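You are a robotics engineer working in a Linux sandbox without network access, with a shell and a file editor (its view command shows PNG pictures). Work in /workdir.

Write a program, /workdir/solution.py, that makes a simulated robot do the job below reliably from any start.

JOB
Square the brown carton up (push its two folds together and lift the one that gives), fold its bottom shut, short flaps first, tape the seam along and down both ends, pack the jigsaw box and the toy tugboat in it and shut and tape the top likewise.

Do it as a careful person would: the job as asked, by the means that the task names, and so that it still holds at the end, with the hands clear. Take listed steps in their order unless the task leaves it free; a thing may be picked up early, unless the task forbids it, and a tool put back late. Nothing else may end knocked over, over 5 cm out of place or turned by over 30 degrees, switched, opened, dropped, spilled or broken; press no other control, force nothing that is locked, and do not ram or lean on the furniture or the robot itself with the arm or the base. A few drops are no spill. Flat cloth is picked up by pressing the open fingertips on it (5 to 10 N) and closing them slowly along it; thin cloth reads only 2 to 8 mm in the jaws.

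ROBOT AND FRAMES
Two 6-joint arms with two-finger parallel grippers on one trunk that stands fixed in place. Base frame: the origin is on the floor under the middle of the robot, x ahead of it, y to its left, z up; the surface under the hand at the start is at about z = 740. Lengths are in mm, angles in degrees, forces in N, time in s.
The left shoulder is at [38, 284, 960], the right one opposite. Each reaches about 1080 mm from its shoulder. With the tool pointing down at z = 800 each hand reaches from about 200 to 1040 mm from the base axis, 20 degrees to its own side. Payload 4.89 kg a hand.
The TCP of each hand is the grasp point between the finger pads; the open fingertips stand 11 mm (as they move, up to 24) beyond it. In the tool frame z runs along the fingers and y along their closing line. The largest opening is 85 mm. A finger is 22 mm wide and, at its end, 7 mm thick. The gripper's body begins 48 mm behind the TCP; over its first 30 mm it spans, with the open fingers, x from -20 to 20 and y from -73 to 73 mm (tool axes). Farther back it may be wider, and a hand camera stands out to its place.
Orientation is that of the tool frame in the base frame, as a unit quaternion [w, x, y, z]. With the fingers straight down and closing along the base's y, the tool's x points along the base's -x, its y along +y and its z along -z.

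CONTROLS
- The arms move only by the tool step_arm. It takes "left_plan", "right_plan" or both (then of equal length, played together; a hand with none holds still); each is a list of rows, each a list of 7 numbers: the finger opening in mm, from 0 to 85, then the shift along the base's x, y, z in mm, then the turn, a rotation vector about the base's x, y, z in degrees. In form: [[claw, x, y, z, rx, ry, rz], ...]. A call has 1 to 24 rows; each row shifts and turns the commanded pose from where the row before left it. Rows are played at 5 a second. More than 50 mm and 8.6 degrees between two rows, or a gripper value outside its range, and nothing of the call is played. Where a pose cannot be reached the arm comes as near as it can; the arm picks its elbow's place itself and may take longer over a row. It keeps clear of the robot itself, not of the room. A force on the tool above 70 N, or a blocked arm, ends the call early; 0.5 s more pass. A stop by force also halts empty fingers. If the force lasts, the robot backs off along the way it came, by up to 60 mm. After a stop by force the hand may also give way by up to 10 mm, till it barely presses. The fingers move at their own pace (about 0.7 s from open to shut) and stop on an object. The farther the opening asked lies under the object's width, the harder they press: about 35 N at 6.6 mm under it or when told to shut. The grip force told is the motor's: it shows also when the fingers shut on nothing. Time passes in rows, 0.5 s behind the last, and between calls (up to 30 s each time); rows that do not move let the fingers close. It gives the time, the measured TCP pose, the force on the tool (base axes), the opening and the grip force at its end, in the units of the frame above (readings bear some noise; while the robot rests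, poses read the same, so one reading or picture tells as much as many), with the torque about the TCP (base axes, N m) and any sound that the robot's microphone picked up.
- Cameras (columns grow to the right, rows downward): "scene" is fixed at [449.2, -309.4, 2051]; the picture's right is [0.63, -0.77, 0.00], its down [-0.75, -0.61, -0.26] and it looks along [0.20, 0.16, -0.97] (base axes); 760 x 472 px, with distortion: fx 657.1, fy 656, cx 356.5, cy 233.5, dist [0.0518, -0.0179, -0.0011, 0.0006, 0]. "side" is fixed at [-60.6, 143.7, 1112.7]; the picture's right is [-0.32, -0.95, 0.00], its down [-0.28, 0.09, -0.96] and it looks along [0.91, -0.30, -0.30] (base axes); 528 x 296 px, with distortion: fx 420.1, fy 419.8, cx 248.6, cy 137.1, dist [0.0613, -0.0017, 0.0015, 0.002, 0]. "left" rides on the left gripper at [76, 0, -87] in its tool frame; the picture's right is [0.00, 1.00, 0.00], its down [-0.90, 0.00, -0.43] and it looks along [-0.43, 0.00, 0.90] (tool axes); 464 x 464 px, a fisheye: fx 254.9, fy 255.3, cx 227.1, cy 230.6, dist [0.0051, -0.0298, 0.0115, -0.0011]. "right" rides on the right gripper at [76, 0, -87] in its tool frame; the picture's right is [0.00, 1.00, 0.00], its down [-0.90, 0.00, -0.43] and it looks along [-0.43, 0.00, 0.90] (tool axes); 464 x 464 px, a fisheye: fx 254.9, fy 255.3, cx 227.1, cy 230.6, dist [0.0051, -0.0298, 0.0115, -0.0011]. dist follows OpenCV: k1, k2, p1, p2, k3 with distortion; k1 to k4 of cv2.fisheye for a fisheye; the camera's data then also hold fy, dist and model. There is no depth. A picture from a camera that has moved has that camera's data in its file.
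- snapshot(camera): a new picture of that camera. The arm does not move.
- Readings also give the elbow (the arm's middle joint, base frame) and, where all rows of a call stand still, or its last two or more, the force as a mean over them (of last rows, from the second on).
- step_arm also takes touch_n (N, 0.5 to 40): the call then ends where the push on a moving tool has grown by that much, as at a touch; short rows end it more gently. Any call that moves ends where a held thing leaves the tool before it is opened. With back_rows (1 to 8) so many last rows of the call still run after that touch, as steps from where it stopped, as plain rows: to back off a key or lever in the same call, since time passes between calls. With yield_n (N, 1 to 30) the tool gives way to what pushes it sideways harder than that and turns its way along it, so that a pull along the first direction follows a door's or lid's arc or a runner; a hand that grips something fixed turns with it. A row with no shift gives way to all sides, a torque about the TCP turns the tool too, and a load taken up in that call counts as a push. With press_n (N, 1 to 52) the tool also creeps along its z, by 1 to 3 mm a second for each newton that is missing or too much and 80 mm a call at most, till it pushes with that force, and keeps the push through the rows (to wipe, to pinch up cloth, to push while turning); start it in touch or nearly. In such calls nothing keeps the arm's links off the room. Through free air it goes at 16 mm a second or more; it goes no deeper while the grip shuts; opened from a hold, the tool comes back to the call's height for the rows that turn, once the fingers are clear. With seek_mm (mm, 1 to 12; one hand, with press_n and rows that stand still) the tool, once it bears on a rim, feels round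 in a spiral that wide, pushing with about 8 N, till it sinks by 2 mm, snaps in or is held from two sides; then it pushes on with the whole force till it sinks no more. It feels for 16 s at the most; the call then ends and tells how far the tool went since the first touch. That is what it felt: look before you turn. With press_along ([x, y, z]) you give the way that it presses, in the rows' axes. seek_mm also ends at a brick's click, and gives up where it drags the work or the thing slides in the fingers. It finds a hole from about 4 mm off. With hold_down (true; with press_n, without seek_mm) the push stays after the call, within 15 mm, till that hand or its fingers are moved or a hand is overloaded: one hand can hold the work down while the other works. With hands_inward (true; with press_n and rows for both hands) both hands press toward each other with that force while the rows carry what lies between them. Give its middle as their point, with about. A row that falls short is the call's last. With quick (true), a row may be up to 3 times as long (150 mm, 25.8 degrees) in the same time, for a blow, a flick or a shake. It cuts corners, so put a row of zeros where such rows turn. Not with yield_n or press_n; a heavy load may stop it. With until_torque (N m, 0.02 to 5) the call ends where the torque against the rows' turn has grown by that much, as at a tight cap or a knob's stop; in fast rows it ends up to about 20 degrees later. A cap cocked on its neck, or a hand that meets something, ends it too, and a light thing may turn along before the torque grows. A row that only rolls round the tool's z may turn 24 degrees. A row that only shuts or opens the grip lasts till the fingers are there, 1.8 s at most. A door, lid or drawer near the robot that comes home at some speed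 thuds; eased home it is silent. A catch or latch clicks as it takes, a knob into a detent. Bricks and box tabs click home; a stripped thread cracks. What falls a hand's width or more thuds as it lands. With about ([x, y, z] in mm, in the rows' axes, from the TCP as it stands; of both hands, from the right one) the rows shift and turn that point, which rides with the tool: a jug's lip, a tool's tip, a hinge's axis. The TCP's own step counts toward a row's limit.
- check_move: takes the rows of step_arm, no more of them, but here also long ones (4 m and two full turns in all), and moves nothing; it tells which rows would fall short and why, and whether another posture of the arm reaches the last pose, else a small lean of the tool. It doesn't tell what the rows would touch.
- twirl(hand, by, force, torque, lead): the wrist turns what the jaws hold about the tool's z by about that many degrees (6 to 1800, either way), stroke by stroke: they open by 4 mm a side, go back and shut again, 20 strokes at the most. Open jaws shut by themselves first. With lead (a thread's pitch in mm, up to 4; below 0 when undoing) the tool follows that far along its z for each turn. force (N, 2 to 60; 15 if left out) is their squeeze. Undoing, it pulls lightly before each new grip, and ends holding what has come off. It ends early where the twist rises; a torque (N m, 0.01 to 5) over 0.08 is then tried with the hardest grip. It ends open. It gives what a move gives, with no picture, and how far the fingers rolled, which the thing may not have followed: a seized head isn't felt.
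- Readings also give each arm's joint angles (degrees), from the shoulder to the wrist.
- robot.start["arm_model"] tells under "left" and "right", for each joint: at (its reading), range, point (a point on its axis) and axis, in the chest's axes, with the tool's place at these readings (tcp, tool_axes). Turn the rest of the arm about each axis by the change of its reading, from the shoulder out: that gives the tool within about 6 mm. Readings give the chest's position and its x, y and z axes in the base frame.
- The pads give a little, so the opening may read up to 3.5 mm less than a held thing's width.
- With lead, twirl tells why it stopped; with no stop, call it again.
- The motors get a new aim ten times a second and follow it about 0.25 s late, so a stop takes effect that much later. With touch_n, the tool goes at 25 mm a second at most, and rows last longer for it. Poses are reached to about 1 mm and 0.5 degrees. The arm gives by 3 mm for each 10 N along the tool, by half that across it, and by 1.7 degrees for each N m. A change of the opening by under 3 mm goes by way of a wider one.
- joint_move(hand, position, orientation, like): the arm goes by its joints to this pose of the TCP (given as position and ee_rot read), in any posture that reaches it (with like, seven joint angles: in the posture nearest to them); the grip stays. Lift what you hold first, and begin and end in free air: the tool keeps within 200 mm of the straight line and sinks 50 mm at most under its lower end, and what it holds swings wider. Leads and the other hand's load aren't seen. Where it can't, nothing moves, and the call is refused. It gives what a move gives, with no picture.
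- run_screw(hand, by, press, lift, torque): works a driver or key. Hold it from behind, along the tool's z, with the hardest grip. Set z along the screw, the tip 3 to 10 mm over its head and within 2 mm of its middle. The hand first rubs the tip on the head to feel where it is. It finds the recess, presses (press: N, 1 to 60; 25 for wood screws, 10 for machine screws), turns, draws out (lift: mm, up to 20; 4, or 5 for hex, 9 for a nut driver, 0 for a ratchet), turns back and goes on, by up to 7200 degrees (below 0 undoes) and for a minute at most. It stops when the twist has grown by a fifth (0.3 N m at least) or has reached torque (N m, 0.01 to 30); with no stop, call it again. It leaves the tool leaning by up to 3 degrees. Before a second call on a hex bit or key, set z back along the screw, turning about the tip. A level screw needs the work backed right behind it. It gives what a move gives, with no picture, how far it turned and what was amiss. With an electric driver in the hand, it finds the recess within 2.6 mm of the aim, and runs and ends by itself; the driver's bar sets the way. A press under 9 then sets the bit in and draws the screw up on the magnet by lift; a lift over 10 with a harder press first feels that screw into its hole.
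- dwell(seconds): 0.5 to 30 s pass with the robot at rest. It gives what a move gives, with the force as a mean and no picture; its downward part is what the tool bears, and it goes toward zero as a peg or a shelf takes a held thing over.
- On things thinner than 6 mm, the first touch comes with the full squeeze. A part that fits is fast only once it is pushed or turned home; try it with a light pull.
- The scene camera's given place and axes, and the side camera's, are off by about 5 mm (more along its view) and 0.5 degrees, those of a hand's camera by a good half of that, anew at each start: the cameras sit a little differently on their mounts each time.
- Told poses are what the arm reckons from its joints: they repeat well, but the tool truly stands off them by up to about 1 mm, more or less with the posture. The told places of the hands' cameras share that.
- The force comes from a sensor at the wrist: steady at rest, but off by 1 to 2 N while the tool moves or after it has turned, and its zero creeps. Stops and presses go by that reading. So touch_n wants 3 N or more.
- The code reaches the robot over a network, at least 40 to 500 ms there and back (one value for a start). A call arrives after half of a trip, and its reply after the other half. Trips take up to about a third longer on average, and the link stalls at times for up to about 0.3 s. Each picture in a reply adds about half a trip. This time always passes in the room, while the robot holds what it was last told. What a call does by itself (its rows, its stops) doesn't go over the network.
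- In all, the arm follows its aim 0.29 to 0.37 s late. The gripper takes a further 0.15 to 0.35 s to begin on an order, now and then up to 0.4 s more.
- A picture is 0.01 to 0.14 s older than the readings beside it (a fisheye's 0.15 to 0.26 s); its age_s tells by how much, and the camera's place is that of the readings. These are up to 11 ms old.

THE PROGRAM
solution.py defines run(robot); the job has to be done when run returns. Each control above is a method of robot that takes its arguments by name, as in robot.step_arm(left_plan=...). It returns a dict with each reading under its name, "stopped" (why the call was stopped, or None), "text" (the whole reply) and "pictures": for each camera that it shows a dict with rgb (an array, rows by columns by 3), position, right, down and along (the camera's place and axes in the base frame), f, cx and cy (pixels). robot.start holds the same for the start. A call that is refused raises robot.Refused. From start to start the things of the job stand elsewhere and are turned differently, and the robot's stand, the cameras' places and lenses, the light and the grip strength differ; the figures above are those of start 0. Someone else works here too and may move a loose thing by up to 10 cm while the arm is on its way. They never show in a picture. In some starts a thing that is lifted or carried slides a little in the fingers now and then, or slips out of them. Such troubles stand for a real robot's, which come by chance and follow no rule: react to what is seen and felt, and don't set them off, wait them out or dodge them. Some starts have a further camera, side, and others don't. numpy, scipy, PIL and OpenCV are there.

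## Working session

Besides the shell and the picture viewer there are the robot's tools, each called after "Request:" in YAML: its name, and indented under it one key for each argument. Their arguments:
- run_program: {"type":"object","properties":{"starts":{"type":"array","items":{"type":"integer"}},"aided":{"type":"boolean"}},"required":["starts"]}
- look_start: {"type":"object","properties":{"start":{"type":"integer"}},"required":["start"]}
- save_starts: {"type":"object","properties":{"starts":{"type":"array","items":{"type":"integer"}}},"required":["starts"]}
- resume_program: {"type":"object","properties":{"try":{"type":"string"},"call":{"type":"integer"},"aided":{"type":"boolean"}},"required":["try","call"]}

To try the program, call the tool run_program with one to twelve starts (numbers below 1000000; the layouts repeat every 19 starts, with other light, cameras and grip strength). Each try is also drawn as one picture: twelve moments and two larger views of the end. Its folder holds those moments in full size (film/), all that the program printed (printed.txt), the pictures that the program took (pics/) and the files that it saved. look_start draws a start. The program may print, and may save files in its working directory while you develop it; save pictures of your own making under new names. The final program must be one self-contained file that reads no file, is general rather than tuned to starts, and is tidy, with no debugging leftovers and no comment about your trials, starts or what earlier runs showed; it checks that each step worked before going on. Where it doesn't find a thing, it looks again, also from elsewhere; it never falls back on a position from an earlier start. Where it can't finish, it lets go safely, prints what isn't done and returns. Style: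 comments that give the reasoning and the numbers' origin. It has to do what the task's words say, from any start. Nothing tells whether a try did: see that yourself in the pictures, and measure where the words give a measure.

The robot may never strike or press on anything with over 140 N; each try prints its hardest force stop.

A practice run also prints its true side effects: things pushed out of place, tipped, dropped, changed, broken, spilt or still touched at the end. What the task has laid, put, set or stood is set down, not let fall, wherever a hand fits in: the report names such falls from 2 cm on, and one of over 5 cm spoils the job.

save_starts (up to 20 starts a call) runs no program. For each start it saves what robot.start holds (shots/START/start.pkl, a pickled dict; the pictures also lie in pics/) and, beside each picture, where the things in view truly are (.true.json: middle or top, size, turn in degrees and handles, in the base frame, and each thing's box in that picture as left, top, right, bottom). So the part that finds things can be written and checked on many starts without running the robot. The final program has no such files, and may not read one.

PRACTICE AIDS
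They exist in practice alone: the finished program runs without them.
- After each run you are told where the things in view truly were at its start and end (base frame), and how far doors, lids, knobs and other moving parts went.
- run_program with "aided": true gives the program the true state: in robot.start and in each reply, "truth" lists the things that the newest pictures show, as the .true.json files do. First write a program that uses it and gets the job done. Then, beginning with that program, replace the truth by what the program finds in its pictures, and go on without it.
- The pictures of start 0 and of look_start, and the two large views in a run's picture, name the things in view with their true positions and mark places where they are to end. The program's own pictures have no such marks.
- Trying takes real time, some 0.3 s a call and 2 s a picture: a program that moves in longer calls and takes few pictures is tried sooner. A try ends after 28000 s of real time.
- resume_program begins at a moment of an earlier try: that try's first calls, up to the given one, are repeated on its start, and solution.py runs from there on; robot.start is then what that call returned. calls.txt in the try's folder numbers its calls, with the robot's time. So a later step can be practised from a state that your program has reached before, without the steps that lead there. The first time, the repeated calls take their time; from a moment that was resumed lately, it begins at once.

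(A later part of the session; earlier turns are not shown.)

```bash
cd /workdir; cat src/p5_job.py
```

```text
# ---------------------------------------------------------------- the job

TOY_LOAD = np.array([(TOY_OFFSET + x, 0, 14, 32) for x in (-42, 0, 42)], float)
SPREAD = range(-36, -5, 6)     # where the long top flaps may rest after they have been bent outward
TRIES = 3
GOOD_MATCH = 0.55       # a true outline scores 0.7 to 1, a chance one under 0.4


class Job:
    def __init__(self, robot):
        self.room = Room()
        self.plan = Planner(self.room)
        self.arms = Arms(robot, self.room)
        self.places, self.shapes = {}, {}
        self.scene_error = np.zeros(3)      # what to add to a place found by the scene camera
        self.spot = None                    # where the carton is to stand
        self.homes = {}                     # where things lay before they were dragged or dropped
        self.measured = set()               # things whose places come from a close look
        self.taken = {}                     # for each hand with the gun or a toy: (name, grip on the table)
        self.clamped = False                # the carton is between the hands
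        self.holding_down = False           # the left hand is keeping the long flaps shut
        self.again = False                  # the step in hand has failed before
        self.turning = None                 # the clamp with which the carton is turned over

    # ------------------------------------------------------------ finding things

    def note(self, name, place, shape=None):
        """Remember where a thing is, also as an obstacle."""
        self.places[name], self.shapes[name] = place, shape or self.shapes[name]
        self.room.put(name, place, *([np.vstack(self.shapes[name].parts)] if name == 'carton' else BLOCKS[name]))

    def free_hands(self):
        return [hand for hand in HANDS if hand not in self.arms.loads and not (hand == 'left' and self.holding_down)]

    def spotted(self, views, shapes, near=None):
        """The best (sighting, shape) of any of the shapes anywhere in the views, or None."""
        found = []
        for shape in shapes:
            seeds = [seed for view in views for seed in patches(view, shape)] + ([near.at()[:2]] if near else [])
            sighting = search(views, shape, seeds, np.arange(0, shape.period, 12), 70 if shape.colour == 'card' else 45)
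            if sighting and sighting.match > GOOD_MATCH and sighting.seen > 0.6:
                found.append((sighting, shape))
        return max(found, key=lambda item: item[0].match, default=None)

    def find(self, name, *shapes):
        """Look for a thing with the scene camera; failing that, with the hands' cameras from several places."""
        shapes = shapes or [self.shapes[name]]
        before = self.places.get(name)
        free = self.free_hands()
        self.arms.park(*free)
        found, shift = self.spotted([self.arms.view('scene')], shapes, before), self.scene_error
        centre = self.places.get('carton', Place(700, -100, -45))
        for u, v in ((0, 0), (330, 50), (-330, 0)) * (found is None):
            target = centre.at(u, v)
            for hand in sorted(free, key=lambda hand: norm(target - arm_base(hand)[1])):
                if found is None and self.look_at(hand, target, 430):
                    found, shift = self.spotted([self.arms.view(hand)], shapes, before), np.zeros(3)
                    self.arms.park(hand)
        if found is None:
            raise Failed(f"can't find the {name}")
        place, shape = found[0].place, found[1]
        usual = before.yaw if before else -45
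        self.measured.discard(name)
        self.note(name, Place(place.x + shift[0], place.y + shift[1], usual + wrap(place.yaw - usual, shape.period)), shape)

    def look_at(self, hand, target, distance, rolls=(180, 120, -120, 60, -60, 0), side=None, slants=(15, 30, 45)):
        """Put a hand's camera over target, slanting toward side or else the arm's base; False if it can't."""
        toward = unit((arm_base(hand)[1] - target) * [1, 1, 0])
        side = toward if side is None else side
        options = [looking(target, target + distance * (UP * cosd(slant) + side * sind(slant)), rot(UP, roll) @ toward)
                   for slant in slants for roll in rolls]
        other = {OTHER[hand]: self.arms.aims[OTHER[hand]]}
        margin, aim = self.room.best(options, lambda aim: [{hand: aim, **other}], floor=0)
        if aim is not None:
            self.arms.travel({hand: aim})
        return aim is not None

    def check(self, name, hands, shapes=None):
        """Measure a thing anew from where these hands are. False if it isn't near where it was.

        shapes are the ways it may look by now, as its creases spring back.
        """
        views, place = [self.arms.view(hand) for hand in hands], self.places[name]
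        shapes = shapes or [self.shapes[name]]

        def best(start):
            return max([(refine(views, shape, start, 10), shape) for shape in shapes], key=lambda item: item[0].match)
        fit, shape = best(place)
        if fit.match < 0.85:
            nearby = search(views, shape, [place.at()[:2]], place.yaw + np.array([-10, 0, 10]), 42)
            fit, shape = max((fit, shape), best(nearby.place), key=lambda item: item[0].match)
        self.watch_others(name, views)
        if fit.match < GOOD_MATCH or fit.seen < 0.25:
            return False
        # A hand's camera is off by 3 to 5 mm, in another direction from each side. If the thing has
        # stayed put since it was last measured or held, the new look only corrects its place in part.
        if name in self.measured and place.distance(fit.place) < 10 and abs(place.yaw - fit.place.yaw) < 4:
            self.note(name, place.toward(fit.place, np.clip(fit.seen - 0.4, 0.1, 0.5)), shape)
        else:
            self.note(name, fit.place, shape)
            self.measured = self.measured | {name} if fit.seen > 0.55 else self.measured - {name}
        return True

    def watch_others(self, name, views):
        """Follow the small things, should someone have moved them."""
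        for other in {'gun', *TOY_GRIPS} & set(self.room.blocks) - {name}:
            shape, place = self.shapes[other], self.places[other]
            for view in views:
                score, seen = contrast([view], shape, place, np.array([place]), (8.0, 12.0))
                if seen[0] > 0.7 and score[0] < 0.3:
                    found = self.spotted([view], [shape], place)
                    if found and 20 < place.distance(found[0].place) < 160:
                        self.note(other, found[0].place)
                        self.measured.discard(other)
                        break

    def measure(self, name, shapes=None):
        """Take a look at a thing from high over it, where all of its outline shows."""
        self.measured.discard(name)
        for _ in range(2):
            top = np.vstack(self.shapes[name].parts)[:, 2].max()
            target = self.places[name].at(z=TABLE + top * 0.7)
            for hand in sorted(self.free_hands(), key=lambda hand: norm(target - arm_base(hand)[1])):
                self.arms.park(*[other for other in self.free_hands() if other != hand])
                if self.look_at(hand, target, 300) and self.check(name, [hand], shapes) and name in self.measured:
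                    return self.places[name]
            self.find(name, *(shapes or ())[::2])
        raise Failed(f"can't get a good look at the {name}")

    def approach(self, name, hover, shapes=None):
        """Take the hands to hover(place) over a thing and measure it from there.

        Someone may have moved it meanwhile, so go on until it lies where the hands expect it.
        """
        for _ in range(4):
            place = self.places[name]
            goals = hover(place)
            self.arms.travel(goals)
            if not self.check(name, goals, shapes):
                self.find(name, *(shapes or ())[::2])
            elif name not in self.measured and self.free_hands():
                self.measure(name, shapes)
            elif place.distance(self.places[name]) < 30 and abs(place.yaw - self.places[name].yaw) < 8:
                return self.places[name]
        raise Failed(f"can't get a good look at the {name}")

    def confirm(self, name, hands):
        """A last look before a thing is touched, in case it was moved while the hands came down."""
        place = self.places[name]
        if not self.check(name, hands) or place.distance(self.places[name]) > 9:
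            self.measured.discard(name)
            raise Failed(f"the {name} isn't where it was")

    @staticmethod
    def chosen(choice, what):
        margin, option = choice
        if margin < -4:     # the balls are drawn about this much too big
            raise Failed(f'there is no room to {what}')
        return option

    def survey(self):
        """Take the arms out of the scene camera's way, and find everything."""
        # Until the leaflet has been seen, the hands keep above its height everywhere.
        self.room.put('leaflet', Place(0, 0, 0), cuboid((500, 1500), both(900), (0, 270)))
        self.arms.nudge({hand: UP * max(0, 1070 - self.arms.aims[hand].p[2]) for hand in HANDS})
        self.arms.park(*HANDS)
        view = self.arms.view('scene')
        for name, shape in (('carton', FLAT_CARTON), ('gun', GUN), ('jigsaw box', JIGSAW), ('toy tugboat', TUGBOAT)):
            found = self.spotted([view], [shape])
            if found:
                self.note(name, found[0].place, shape)
            else:
                self.find(name, shape)
        carton = self.places['carton']
        edges = table_edges([view], carton.at())
        if not edges:
            raise Failed("can't make out the table's edge")
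        # The leaflet stands square to the table, behind the carton.
        fits = [search([view], LEAFLET, [(carton.at() + 290 * normal)[:2]], [np.degrees(np.arctan2(-normal[0], normal[1]))], 200)
                for normal in (rot(UP, turn) @ edges[0][0] for turn in (0, 90, -90))]
        leaflet = max(fits, key=lambda fit: fit.match * min(fit.seen, 0.8))
        if leaflet.match < 0.3:
            raise Failed("can't find the leaflet")
        self.room.put('leaflet', leaflet.place, *LEAFLET_BLOCKS, BEHIND_LEAFLET)
        # The flat carton's outline is the same both ways round. Its bottom flaps lie toward the table's front.
        carton = carton._replace(yaw=leaflet.place.yaw + wrap(carton.yaw - leaflet.place.yaw, 180))
        self.note('carton', carton)
        # A close look at the carton tells by how much the scene camera is off (up to 25 mm).
        close_views = self.calibrate_cameras()
        shift = self.places['carton'].at() - carton.at()
        if norm(shift) < 30:
            self.scene_error = shift
            self.room.shift(shift, but='carton')
            for name in ('gun', *TOY_GRIPS):
                self.places[name] = Place(*(self.places[name].at() + shift)[:2], self.places[name].yaw)
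        view.eye = view.eye + self.scene_error
        self.room.edges = table_edges([view, *close_views], self.places['carton'].at())

    def calibrate_cameras(self):
        """Look at the flat carton twice with each hand, rolled opposite ways. Returns the views."""
        for _ in range(3):
            views = {}
            for hand in HANDS:
                self.arms.park(OTHER[hand])
                views[hand] = [self.arms.view(hand) for rolls in ((90, 120, 60), (-90, -120, -60))
                               if self.look_at(hand, self.places['carton'].at(), 270, rolls)]
            every = views['left'] + views['right']
            start = search(every, FLAT_CARTON, [self.places['carton'].at()[:2]], [self.places['carton'].yaw], 28)
            place, errors = calibrate(views, FLAT_CARTON, start.place)
            # All views agree afterwards, unless the carton was moved between them.
            if len(every) > 2 and all(judge([view], FLAT_CARTON, place).match > 0.7 for view in every):
                self.arms.camera_errors = errors
                self.note('carton', place)
                self.measured.add('carton')
                return every
            self.find('carton')
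        raise Failed("the hands' cameras don't agree on the carton's place")

    # ------------------------------------------------------------ handling things

    def descend(self, step, what, touch=5):
        """The last of the way to step, slowly enough to stop at anything that is met."""
        if self.arms.move(step, stride=10, touch=touch, settle=1):
            raise Failed(f'a finger came down on {what}')

    def expect_gap(self, width, tolerance, what, *hands):
        for hand in hands:
            if abs(self.arms.pose(hand).gap - width) > tolerance:
                raise Failed(f"the {hand} hand isn't holding {what}")

    def set_down(self, above, depth, name):
        """Lower what the hands hold from the step above, by depth at most, until it rests."""
        self.arms.move(above, stride=20)
        if not self.arms.move(shifted(above, UP * -depth), stride=3, touch=3):
            raise Failed(f"didn't feel the {name} touch down")
        for hand in above:
            self.arms.loads.pop(hand, None)

    def reach_for(self, name, hand, aim_at, short=0):
        """Bring an open hand to aim_at(the thing's place), or so many mm short of it; returns that pose."""
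        self.arms.park(*set(self.free_hands()) - {hand})
        step = {hand: aim_at(self.approach(name, lambda place: hovering({hand: aim_at(place)})))}
        near = shifted(step, UP * short)
        self.arms.move(backed(near, 50))
        self.descend(near, f'the {name}', 4)
        return step[hand]

    def pinch(self, name, hand, width):
        self.confirm(name, [hand])
        self.arms.set_gap(0, hand)
        self.expect_gap(width, 4, f'the {name}', hand)

    def pick_up(self, name, hand, aim_at, width, load):
        grip = self.reach_for(name, hand, aim_at)
        self.pinch(name, hand, width)
        self.arms.loads[hand], self.taken[hand] = load, (name, grip)
        self.room.remove(name)
        self.arms.nudge({hand: UP * 80}, stride=20, settle=1)

    def put_back(self, hand):
        """Lay the gun or a toy down where it was picked up."""
        arms, (name, grip) = self.arms, self.taken[hand]
        arms.travel({hand: grip.opened(0).plus(UP * 80)})
        # If it has turned in the fingers it touches early, and is pressed level again.
        arms.move({hand: grip.opened(0).plus(UP * 10)}, stride=10, touch=14)
        arms.nudge({hand: UP * -20}, stride=3, touch=3)
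        del arms.loads[hand], self.taken[hand]
        self.note(name, self.places[name])
        self.measured.discard(name)
        arms.set_gap(grip.gap, hand)
        arms.move({hand: arms.aims[hand].back(60)}, hovering({hand: arms.aims[hand]}), settle=1)

    def drag(self, name, goal):
        """Slide a thing over the table to goal, or a part of the way."""
        arms = self.arms
        goal, hand, hold = self.plan.drag(name, self.places[name], goal)
< truncated lines 279-546 >
...25)
        self.holding_down = False
        self.put_back('right')
        if not self.check('gun', ['right']):
            self.find('gun')
        self.check_tape(hinge)

    def check_tape(self, hinge):
        """Look at each end of the carton from outside: tape has to show down it and along the seam."""
        box = self.places['carton']
        for end in (1, -1):
            seam = box.points(cuboid(end * np.linspace(0, 98, 12), both(8), (hinge + 4 - TABLE,)))
            tail = box.points(cuboid((end * (HALF_LONG + 2),), both(8), hinge - TABLE - np.linspace(14, 32, 6)))
            for hand in HANDS[::-end]:
                self.arms.park(OTHER[hand])
                if self.look_at(hand, box.at(end * 90, 0, hinge), 230, side=end * box.u, slants=(40, 30)):
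                    view = self.arms.view(hand)
                    for part, points in (('along the seam', seam), ('down an end', tail)):
                        if (view.sample('tape', points[None]) < 0.5).mean() > 0.3:
                            raise Failed(f'there is no tape {part}')
                    break

    # ------------------------------------------------------------ turning over

    def tip_on_side(self):
        """The carton is turned over by two quarter turns, clamped between the hands' fingertips."""
        clamp = self.turning = self.chosen(self.plan.turning_over(self.places['carton']), 'turn the carton over')
        start, side, _, _ = tipping_heights(clamp)
        self.tip(clamp, start, side, [standing_box(BOTTOM_UP)], on_its_side(clamp))

    def tip_upright(self):
        _, side, end, _ = tipping_heights(self.turning)
        self.tip(self.turning, side, end, [on_its_side(self.turning)], standing_box(UPRIGHT, 0, 0))

    def tip(self, clamp, start, end, before, after):
        """A quarter turn that takes the walls' middle from height start to end; before and after are shapes."""
        arms, high = self.arms, tipping_heights(clamp)[3]
        if self.again:      # it may have been put down on either face
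            self.measure('carton', before + [after])
            if self.shapes['carton'] is after:
                return
        box = self.approach('carton', lambda box: clamping(box, box.at(z=start + 130), clamp, clamp.first, 35), before)

        def held(z, pitch, extra):
            return clamping(box, box.at(z=z), clamp, pitch, extra)

        self.descend(held(start, clamp.first, 35), 'the carton', 12)
        arms.move(held(start, clamp.first, 9), stride=12)
        zero, extra = arms.tare(), -10 * GIVE
        across = unit(arms.aims['left'].p - arms.aims['right'].p)
        for _ in range(3):
            arms.move(held(start, clamp.first, extra), stride=3, settle=2)
            force = (arms.force('left') - zero['left'] - arms.force('right') + zero['right']) @ across / 2
            if 8 < force < 15:
                break
            extra -= np.clip((11 - force) * GIVE, -3, 3)
        else:
            raise Failed("the carton isn't between the hands")
        self.clamped = True
        arms.move(held(high, clamp.first, extra), stride=15)
        arms.move(*[held(high, pitch, extra) for pitch in np.linspace(clamp.first, clamp.last, 16)[1:]])
        self.set_down(held(end + 9, clamp.last, extra), 18, 'carton')
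        arms.move(held(end + 2, clamp.last, 8), stride=5)
        self.clamped = False
        arms.move(held(end + 2, clamp.last, 35), held(end + 60, clamp.last, 50))
        self.note('carton', box, after)

    # ------------------------------------------------------------ packing

    def spread_flaps(self):
        """Bend the long top flaps outward: upright, they leave no room for a hand with its camera."""
        def inside(box):
            way = self.chosen(self.plan.flaps(box, UPRIGHT, True), 'spread the flaps')
            upright = on_flaps(box, UPRIGHT, way, 0, outward=True)
            return way, {hand: aim.plus(unit((box.at() - aim.p) * [1, 1, 0]) * 26) for hand, aim in upright.items()}

        self.measure('carton')
        box = self.approach('carton', lambda box: shifted(inside(box)[1], UP * 110))
        way, start = inside(box)
        self.arms.move(shifted(start, UP * 45))
        self.descend(start, 'a flap', 8)
        # They spring back by half.
        arc = [on_flaps(box, UPRIGHT, way, angle, outward=True) for angle in (-10, -25, -40, -54)]
        self.arms.move(*arc, stride=10)
        self.arms.move(*arc[-2::-1], start, shifted(start, UP * 70), stride=20)
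        self.note('carton', box, standing_box(UPRIGHT, -24, 0))

    def in_carton(self, name, hand):
        """Whether a hand that is over the carton sees a toy's colour in it, on a third of the boat's area."""
        floor = self.places['carton'].points(cuboid(range(-100, 101, 5), range(-70, 71, 5), (35,)))
        return np.nansum(self.arms.view(hand).sample(self.shapes[name].colour, floor[None])) * 25 > 1200

    def pack(self, name):
        arms, width = self.arms, TOY_GRIPS[name][2] - 1
        # A toy that has slipped from the fingers may have fallen into the carton.
        if self.again and self.look_at('left', self.places['carton'].at(), 330) and self.in_carton(name, 'left'):
            self.room.remove(name)
            return
        ways = {hand: self.plan.packing(name, self.places['carton'], hand) for hand in HANDS}
        hands = [hand for hand in HANDS if ways[hand][0] > 10] or [max(HANDS, key=lambda hand: ways[hand][0])]
        self.fetch(name, lambda place: self.plan.taking_toy(name, place, hands)[0])
        hand, flip = self.plan.taking_toy(name, self.places[name], hands)[1]
        self.pick_up(name, hand, lambda place: on_toy(name, place, flip), width, TOY_LOAD)
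        flip = self.chosen(ways[hand], f'pack the {name}')
        box = self.approach('carton', lambda box: into_box(name, box, hand, flip)[0],
                            [standing_box(UPRIGHT, long, 0) for long in SPREAD])
        over, inside = into_box(name, box, hand, flip)
        self.expect_gap(width, 4, f'the {name}', hand)
        arms.move(over)
        # It touches early if it has slid down or turned in the fingers.
        if not arms.move(shifted(inside, UP * 12), stride=10, touch=7):
            self.set_down(shifted(inside, UP * 12), 26, name)
        elif arms.aims[hand].p[2] > inside[hand].p[2] + 30:
            raise Failed(f"the {name} doesn't go into the carton")
        arms.loads.pop(hand, None)
        del self.taken[hand]
        arms.set_gap(width + 13, hand)
        arms.move({hand: over[hand].opened(width + 13)}, stride=25, settle=1)
        if not self.in_carton(name, hand):
            raise Failed(f"the {name} doesn't show in the carton")

    # ------------------------------------------------------------ the whole

    def let_go(self):
        """After a failure: put down whatever is held, and take the hands up and away."""
        arms = self.arms
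        arms.give_up_aims()
        for hand in [hand for hand in self.taken if arms.pose(hand).gap < 10]:
            name, _ = self.taken.pop(hand)
            print(f'The {name} has slipped from the fingers.')
            del arms.loads[hand]
            self.homes.setdefault(name, self.places[name])
            self.note(name, self.places[name])
            self.measured.discard(name)
        if self.clamped or set(arms.loads) - set(self.taken):       # the carton
            arms.loads = {}
            drop = np.clip(min(arms.aims[hand].p[2] for hand in HANDS) - TABLE - 25, 0, 80)
            arms.nudge({hand: UP * -drop for hand in HANDS}, stride=5, touch=4)
            if self.clamped:
                across = unit((arms.aims['left'].p - arms.aims['right'].p) * [1, 1, 0])
                arms.nudge({'left': across * 25, 'right': across * -25}, stride=5)
        self.clamped = self.holding_down = False
        self.measured.discard('carton')
        steps = [{}, {}]
        for hand, aim in arms.aims.items():
            if hand not in self.taken:
                steps[0][hand] = aim.opened(aim.gap or min(85, arms.pose(hand).gap + 20))
                steps[1][hand] = steps[0][hand].back(np.clip(TABLE + 300 - aim.p[2], 0, 90))
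            elif self.taken[hand][0] == 'gun':      # away from the carton first, which parts the tape
                roller = aim.p + aim.R @ ((GUN_ROLLER - GUN_GRIP.p) @ GUN_GRIP.R)
                steps[0][hand] = aim.plus(40 * unit(roller - self.places['carton'].at(z=TABLE + 60)))
                steps[1][hand] = steps[0][hand].plus(UP * 40)
            elif self.room.gap(aim.p[None], ignore=set(self.room.blocks) - {'carton'}) < 40:
                steps[1][hand] = aim.plus(UP * max(0, TABLE + 250 - aim.p[2]))
        for step in filter(None, steps):
            arms.move(step, stride=15)
        for hand in list(self.taken):
            self.put_back(hand)
        arms.park(*HANDS)

    def attempt(self, name, step):
        """Do a step, starting it anew if it fails. False if it can't be done."""
        for tried in range(TRIES):
            self.again = tried > 0
            try:
                step()
                return True
            except Failed as failure:
                print(f'Trouble while trying to {name}: {failure}.')
            for _ in range(2):
                try:
                    self.let_go()
                    break
                except Failed as failure:
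                    print(f'Trouble while letting go: {failure}.')
        return False

    def work(self):
        steps = self.steps()
        for done, (name, step) in enumerate(steps):
            if not self.attempt(name, step):
                print('Not done: ' + '; '.join(name for name, _ in steps[done:]) + '.')
                return
        print('The carton is packed and taped.')

    def steps(self):
        return [('find the things', self.survey),
                ('square the carton up', self.square),
                ('stand it bottom up', self.stand_up),
                ('set it straight', self.set_straight),
                ('fold the short bottom flaps', lambda: self.fold_short_flaps(BOTTOM_UP)),
                ('fold the long bottom flaps', lambda: self.fold_long_flaps(BOTTOM_UP)),
                ('tape the bottom', lambda: self.tape(BOTTOM_UP)),
                ('tip the carton on its side', self.tip_on_side),
                ('tip it upright', self.tip_upright),
                ('spread its top flaps', self.spread_flaps),
                ('pack the jigsaw box', lambda: self.pack('jigsaw box')),
                ('pack the toy tugboat', lambda: self.pack('toy tugboat')),
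                ('fold the short top flaps', lambda: self.fold_short_flaps(UPRIGHT)),
                ('fold the long top flaps', lambda: self.fold_long_flaps(UPRIGHT)),
                ('tape the top', lambda: self.tape(UPRIGHT)),
                ('put the tape gun back', self.return_gun),
                ('take the hands away', lambda: self.arms.park(*HANDS))]


class Roller:
    """One pass of the gun's roller: up the far end, along the seam, down the near end.

    Tape sticks where the roller presses with 3 N or more, and parts when the roller goes more than
    30 mm without pressing. Over 9 N sideways twists the gun in the fingers. The roller's true place
    is known only to a few mm, so each surface is found by feel and the force is trimmed on the way.
    """
    WALL_FORCE, TOP_FORCE = 5.5, 7.5
    GIVE_ALONG, GIVE_ACROSS = 0.35, 1.9     # mm for each newton, along and across the gun

    def __init__(self, arms, box, hinge):
        self.arms, self.box, self.hinge = arms, box, hinge
        self.zero = arms.tare()['right']
        self.error = np.array([0, BOARD])   # along the seam and upward: where the surfaces are felt to be
        self.u = END

    def give(self, push, pitch):
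        """How far the roller is pushed away by a force (along the seam, upward)."""
        along = np.array([sind(pitch), -cosd(pitch)])
        return self.GIVE_ACROSS * push + (self.GIVE_ALONG - self.GIVE_ACROSS) * along * (along @ push)

    def go(self, *stops, stride=5.0):
        """Each stop is (u, height, pitch, force on the roller along the seam, the same upward)."""
        steps = []
        for u, height, pitch, *push in stops:
            u, height = np.array([u, height]) + self.error - self.give(np.array(push, float), pitch)
            steps.append({'right': rolling(self.box, self.hinge, u, height, pitch)})
        self.arms.move(*steps, stride=stride, settle=2)
        felt = self.arms.force('right') - self.zero
        return np.array([felt @ self.box.u, felt[2]])

    def press(self, *stops, tries=2, stride=5.0):
        """Go through the stops, then trim until the last one's force is met. False if it isn't."""
        pitch, push = stops[-1][2], np.array(stops[-1][3:], float)
        normal = unit(push)
        for _ in range(tries):
            missing = norm(push) - self.go(*stops, stride=stride) @ normal
            # Friction makes the gun seem stiffer for small steps, so take only 0.7 of each.
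            self.error -= normal * np.clip(0.7 * missing * (self.give(normal, pitch) @ normal), -5, 5) * (abs(missing) > 0.7)
            if abs(missing) < 1.6:
                return True
            stops = stops[-1:]
        return False

    def up_far_end(self):
        wall, top = self.WALL_FORCE, self.TOP_FORCE
        if not self.press((END, -TAIL, 5, wall / 2, 0), tries=5, stride=3):
            raise Failed("the roller doesn't meet the carton's end")
        self.press((END, -TAIL, 5, wall, 0))
        self.press((END, -20, 7, wall, 0))
        # The long flaps' ends make a small step: take it lightly, with the gun trailing.
        self.go((END, -4, 10, wall, 0), (END - 2, 4, 14, 3.5, 1.5), (END - 7, 11, 21, 1.5, 1),
                (HALF_LONG, ROLLER_RADIUS + 2, 28, 0, 0), (102, ROLLER_RADIUS + 2, 30, 0, 0), stride=3)
        self.u = 102
        if not self.press((self.u, ROLLER_RADIUS, 30, 0, top), tries=5, stride=2):
            raise Failed("the roller doesn't meet the flaps")

    def along_top(self, end):
        for self.u in np.linspace(self.u, end, int((self.u - end) / 45) + 2)[1:]:
            if not self.press((self.u, ROLLER_RADIUS, 30 if self.u > -90 else 35, 0, self.TOP_FORCE), tries=4):
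                raise Failed('the roller has lost the seam')

    def down_near_end(self):
        wall = self.WALL_FORCE
        self.go((-HALF_LONG - 2, 9, 38, 0, 4), (-END + 5, 4, 42, -1.2, 1.6), (-END, -3, 45, -1, 0), stride=3)
        if not self.press((-END, -9, 45, -wall * 0.8, 0), tries=4, stride=3):
            raise Failed("the roller doesn't meet the carton's near end")
        self.press((-END, -28, 48, -wall, 0))
        self.press((-END, -TAIL - 3, 48, -wall, 0))
        # Drawn away from the wall, the tape parts at the blade.
        self.go((-END - 2, -TAIL - 3, 48, 0, 0), (-END - 45, -TAIL - 3, 41, 0, 0))


def run(robot):
    Job(robot).work()
```

```bash
cd /workdir; sed -n 275,550p src/p5_job.py
```

```text
    def drag(self, name, goal):
        """Slide a thing over the table to goal, or a part of the way."""
        arms = self.arms
        goal, hand, hold = self.plan.drag(name, self.places[name], goal)
        aim = self.reach_for(name, hand, lambda place: place.pose(hold.aim), 0 if hold.width else 15)
        if hold.width:
            self.pinch(name, hand, hold.width)
            press = UP * 0
        elif arms.move({hand: aim.plus(UP * -12)}, touch=4, stride=4):
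            press = UP * (arms.aims[hand].p[2] - aim.p[2] - 3)      # about 9 N more
        else:
            raise Failed(f"didn't feel the {name} under the fingers")
        self.homes.setdefault(name, self.places[name])
        path = dragging(self.places[name], goal, hand, hold)
        arms.move(*[{hand: step[hand].plus(press).opened(arms.aims[hand].gap)} for step in path], stride=8)
        self.note(name, goal)
        self.measured.discard(name)
        clear = shifted(path[-1], UP * (0 if hold.width else 15))
        arms.move(clear, stride=10)
        arms.move(backed(clear, 50), hovering(path[-1]), settle=1)
        if not self.check(name, [hand]):
            self.find(name)

    def fetch(self, name, room_at):
        """If there is no room to work on a thing where it lies, drag it to where there is."""
        for _ in range(7):
            if room_at(self.places[name]) < 0 and name not in self.measured:
                self.measure(name)
            if room_at(self.places[name]) >= 0:
                return
            self.drag(name, self.plan.nearer(name, self.places[name], room_at))
        raise Failed(f"the {name} doesn't come within reach")

    # ------------------------------------------------------------ squaring the carton and standing it up

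    def square(self):
        """Push the two folds together, lift the left one, and bend the creases past square."""
        arms = self.arms
        # The front wall's middle is 75 mm left of the flat carton's.
        self.fetch('carton', lambda place: self.plan.squaring(place.moved(-75)))
        front = self.approach('carton', lambda place: beside_folds(place.moved(-75), 14, HOVER)).moved(-75)
        target = self.plan_standing(front)
        low = beside_folds(front, 14, 0)
        arms.move(shifted(low, UP * 16), stride=30, settle=1)
        self.confirm('carton', HANDS)
        # The folds are only 7 mm thick, so each hand finds the table by touch.
        rise = {}
        for hand in HANDS:
            if not arms.nudge({hand: UP * -28}, touch=4, stride=3):
                raise Failed("didn't feel the table beside the carton")
            aim = arms.aims[hand]
            rise[hand] = UP * ((aim.p + aim.R @ [FINGER_HALF_WIDTH, 0, tip_reach(SQUEEZE_GAP)])[2] - TABLE)
        if max(abs(z[2]) for z in rise.values()) > 5:
            raise Failed('a hand came down on something beside the carton')

        def pressing(place, opening, tilt, force=None):
            return {hand: aim.plus(rise[hand]) for hand, aim in on_folds(place, opening, tilt, force).items()}

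        def tips():
            poses = {hand: arms.pose(hand) for hand in HANDS}
            return {hand: aim.p + aim.R @ [-FINGER_HALF_WIDTH, 0, tip_reach(SQUEEZE_GAP)] for hand, aim in poses.items()}

        right = pressing(front, 2, 2, 0)['right'].plus(UP * -1)
        arms.move({'right': right.plus(front.u * 12)})
        if not arms.move({'right': right.plus(front.u * -40)}, touch=5, stride=4):
            raise Failed("the carton isn't between the hands")
        met = tips()
        if abs((met['right'] - met['left']) @ front.u - fold_span(0)) > 12:
            raise Failed("the hands haven't met the carton's folds")
        front = front.moved(((met['left'] + met['right']) / 2 - front.at(75)) @ front.u)
        self.clamped = True
        arms.move(pressing(front, 2, 2), stride=4)
        # The right wall stays on the table until the left fold has given, then the carton rolls onto one edge.
        arms.move(*[pressing(front, a, 2) for a in (4, 6, 9, 12, 15)], stride=5)
        arms.move(*[pressing(front, a, np.interp(a, (15, 50), (2, level_tilt(50)))) for a in range(20, 51, 5)], stride=8)
        arms.move(*[pressing(front, a, level_tilt(a)) for a in (60, 70, 80, 90, 100, 110, 116)], stride=12)
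        # Held like this it is carried, over the toys, to where it can be stood up.
        carried = [shifted(pressing(front.toward(target, k), 116, level_tilt(116)), UP * 50) for k in np.linspace(0, 1, 7)]
        arms.move(*carried, pressing(target, 116, level_tilt(116)), stride=25)
        arms.move(pressing(target, OVERBEND, level_tilt(OVERBEND)), stride=8)
        arms.wait(12)
        arms.move(*[{hand: aim.plus(rise[hand]) for hand, aim in step.items()} for step in landing(target)], stride=12)
        leaving = leaving_folds(target)
        arms.move(*leaving[:-1], stride=12)
        self.clamped = False
        arms.move(leaving[-1])
        self.note('carton', target.moved(SHORT_HINGES / 2 * cosd(LANDED)), lying_tube(LANDED))
        self.measured.discard('carton')

    def work_spots(self):
        spots = self.plan.work_spots(self.places['carton'])
        if not spots:
            raise Failed('there is no room on the table to work on the carton')
        return spots

    def plan_standing(self, front):
        """Choose where the carton is to stand, and return where it has to lie before that."""
        best = (0, None, None)
        for margin, spot in self.work_spots()[:4]:
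            landing_margin, target = self.plan.landing_for(front, spot)
            if min(margin, landing_margin) > best[0]:
                best = (min(margin, landing_margin), spot, target)
            if best[0] >= min(15, margin):
                break
        if best[1] is None:
            raise Failed('there is no room on the table to lay the opened carton down')
        self.spot = best[1]
        return best[2]

    def stand_up(self):
        """Tip the lying carton onto its top flaps."""
        tubes = [lying_tube(opening) for opening in range(58, 95, 4)]
        clamp = self.chosen(self.plan.standing(self.measure('carton', tubes)), 'stand the carton up')
        bottom_up, lying, _, _ = tipping_heights(clamp)
        self.tip(clamp, lying, bottom_up, tubes, standing_box(BOTTOM_UP, 0, 0))

    def set_straight(self):
        """Carry the standing carton to the work spot by its short flaps, and leave it square.

        The short flaps have little play between the long walls: they jam if these are 4 degrees askew.
        """
        arms = self.arms
        skewed = {opening: standing_box(BOTTOM_UP, 0, 0, opening) for opening in np.arange(78, 99, 1.5)}
        for _ in range(4):
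            box = self.measure('carton', list(skewed.values()))
            opening = next(angle for angle, shape in skewed.items() if shape is self.shapes['carton'])
            if self.plan.spot_margin(self.spot, -5) < 3:
                self.spot = self.work_spots()[0][1]
            if abs(opening - 90) <= 3 and box.distance(self.spot) < 12 and abs(box.yaw - self.spot.yaw) < 4:
                return
            way = self.chosen(self.plan.carrying(box, self.spot), 'carry the carton')
            box = self.approach('carton', lambda box: backed(pinching(box, opening, *way, 70), 90))
            grip = pinching(box, opening, *way, 50)
            arms.move(backed(grip, 55))
            self.descend(grip, 'a flap')
            arms.set_gap(0, *HANDS)
            self.expect_gap(BOARD, 2.2, 'the bottom flaps', *HANDS)
            arms.loads = {hand: NO_LOAD for hand in HANDS}
            # The creases lag behind the hands, so these go a little past square.
            bent = 90 + (90 - opening) / 4
            arms.move(*[shifted(pinching(box.toward(self.spot, k), bent, *way, 0), UP * 65) for k in np.linspace(0, 1, 7)], stride=20)
            self.expect_gap(BOARD, 2.2, 'the bottom flaps', *HANDS)
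            self.set_down(shifted(pinching(self.spot, bent, *way, 0), UP * 9), 18, 'carton')
            arms.set_gap(40, *HANDS)
            arms.move(backed({hand: arms.aims[hand] for hand in HANDS}, 70))
            self.note('carton', self.spot, skewed[90])
        raise Failed("the carton doesn't stay square")

    # ------------------------------------------------------------ folding

    def reach_flaps(self, hinge, long, short_angle):
        """Hover beside a pair of flaps; returns the carton's place and the way to fold them."""
        def fold(box):
            return self.chosen(self.plan.flaps(box, hinge, long), 'fold the flaps')

        shapes = [standing_box(hinge, angle, short_angle) for angle in ((0,) if hinge == BOTTOM_UP else SPREAD)]
        box = self.approach('carton', lambda box: backed(outside_flaps(box, hinge, fold(box)), 65), shapes)
        return box, fold(box)

    def fold_short_flaps(self, hinge, again=False):
        """Push the short flaps far down into the carton and hold them there, so that they stay level."""
        box, way = self.reach_flaps(hinge, False, 85 if again else 0)
        arc = [on_flaps(box, hinge, way, angle) for angle in np.linspace(0, OVERFOLD, 12)]
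        self.descend(shifted(arc[4], UP * 70) if again else outside_flaps(box, hinge, way), 'a flap', 12)
        if self.arms.move(*arc[4 * again:9], stride=12, touch=32):
            raise Failed("the short flaps don't go down")
        # A toy that lies high may stop them early; holding them twice as long makes up for it in part.
        for _ in range(1 + self.arms.move(*arc[9:], stride=12, touch=25)):
            self.arms.wait(28)
        self.arms.move(*arc[9:4:-1], shifted(arc[5], UP * 100), stride=25)
        self.note('carton', box, standing_box(hinge, 0 if hinge == BOTTOM_UP else -24, 90))

    def fold_long_flaps(self, hinge):
        for _ in range(3):
            box, way = self.reach_flaps(hinge, True, 90)
            outside = outside_flaps(box, hinge, way)
            arc = [on_flaps(box, hinge, way, angle) for angle in (-30, -15, 0, 15, 30, 45, 60, 75, 86)]
            self.descend(outside, 'a flap', 8)
            if not self.arms.move(*arc[hinge == BOTTOM_UP:], stride=12, touch=20):
                break
            # They have jammed on the edge of a short flap that has risen again.
            self.arms.move(outside, backed(outside, 65), stride=20)
            self.fold_short_flaps(hinge, again=True)
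        else:
            raise Failed('the long flaps jam on the short ones')
        self.arms.move(shifted(on_flaps(box, hinge, way, 90), UP * -4), stride=4)
        self.arms.wait(20)
        self.arms.move(*arc[:4:-1], backed(arc[5], 50), stride=20)
        self.note('carton', box, standing_box(hinge, 50, 90))

    # ------------------------------------------------------------ taping

    def room_for_gun(self, place):
        """Room to take the gun from place, and to work on the carton while it lies there."""
        margin = self.plan.taking_gun(place)
        if margin > 0 and place != self.places['gun']:
            planner = Planner(self.room.with_thing('gun', place, *GUN_BLOCKS))
            margin = min(margin, 15 + planner.spot_margin(self.places['carton'], -15))
        return margin

    def gun_in_hand(self):
        """Where the right hand's camera sees the middle of the gun's red hub, from where it should be."""
        view, hand = self.arms.view('right'), self.arms.pose('right')
        disc = cuboid(range(-50, 51, 2), range(-50, 51, 2), (0,))
        disc = disc[np.linalg.norm(disc, axis=1) < 50]
        points = hand.p + (GUN_HUB + UP * GUN_MIDDLE + disc - GUN_GRIP.p) @ GUN_GRIP.R @ hand.R.T
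        red = np.nan_to_num(view.sample('red', points[None])[0])
        return red @ disc / max(red.sum(), 1) if red.sum() > 300 else np.full(3, np.inf)

    def bring_gun(self, goal):
        """Pick up the gun and take it to goal, with a new grip if it slides in the fingers on the way."""
        for _ in range(3):
            self.pick_up('gun', 'right', on_gun, HANDLE, GUN_LOAD)
            self.arms.travel({'right': goal})
            # The roller is twice as far from the fingers as the hub, and has to be within 10 mm of the seam.
            if norm(self.gun_in_hand()) < 9:
                return
            self.expect_gap(HANDLE, 4, 'the gun', 'right')
            self.put_back('right')
        raise Failed('the gun keeps sliding in the fingers')

    def return_gun(self):
        """If the gun had to be dragged nearer, drag it back."""
        for _ in range(7):
            gun = self.places['gun']
            home = self.homes.get('gun', gun)
            if gun.distance(home) < 25 and abs(wrap(gun.yaw - home.yaw)) < 14:
                return
            self.drag('gun', home._replace(yaw=gun.yaw + wrap(home.yaw - gun.yaw)))
        raise Failed("the gun doesn't get back to its place")

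    def hold_down(self, aim, force):
        """Press the left hand down with this force on the shut flaps, where aim has it just touching."""
        arms = self.arms
        zero = arms.tare()['left']
        arms.move({'left': aim.plus(UP * 12)}, stride=15)
        depth = force * 0.5     # arm and fingers together give by 0.5 to 0.6 mm for each newton
        for _ in range(3):
            arms.move({'left': aim.plus(UP * -depth)}, stride=5, settle=2)
            missing = force - (arms.force('left') - zero)[2]
            if abs(missing) < 0.2 * force:
                break
            depth += np.clip(missing * 0.55, -6, 6)
        self.holding_down = True
        if abs(missing) > 0.5 * force or abs(depth - 0.57 * force) > 8:
            raise Failed("the flaps don't lie flat under the hand")

    def tape(self, hinge):
        """Hold the long flaps shut with the left hand and draw the gun along the seam with the right."""
        arms = self.arms
        self.fetch('gun', self.room_for_gun)
        arms.park('right')
        box = self.approach('carton', lambda box: {'left': across_seam(box, hinge).plus(UP * HOVER)},
                            [standing_box(hinge, long, 90) for long in range(30, 91, 12)])
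        swing = self.chosen(self.plan.taping(box, hinge), 'tape the seam')
        self.hold_down(across_seam(box, hinge), 23)
        self.note('carton', box, standing_box(hinge))
        self.bring_gun(rolling(box, hinge, END + 18, 35, 8))
        arms.move({'right': rolling(box, hinge, END + 18, -TAIL, 5)}, stride=25)
        roller = Roller(arms, box, hinge)
        roller.up_far_end()
        roller.along_top(HAND_OVER)
        # The tape holds the flaps shut now, so the left hand can get out of the gun's way.
        side = beside_seam(box, hinge, swing)
        lifted = across_seam(box, hinge).plus(UP * 25)
        arms.move({'left': lifted}, stride=10)
        arms.move({'left': lifted.plus(box.v * 130)})
        arms.travel({'left': side.plus(UP * 30)}, ignore=('carton',), settle=0)
        self.hold_down(side, 14)
        roller.along_top(-LONG_FLAP_HALF)
        roller.down_near_end()
        arms.move({'right': rolling(box, hinge, -END - 45, 40, 30), 'left': side.plus(UP * 60)}, stride=25)
        self.holding_down = False
        self.put_back('right')
        if not self.check('gun', ['right']):
            self.find('gun')
```

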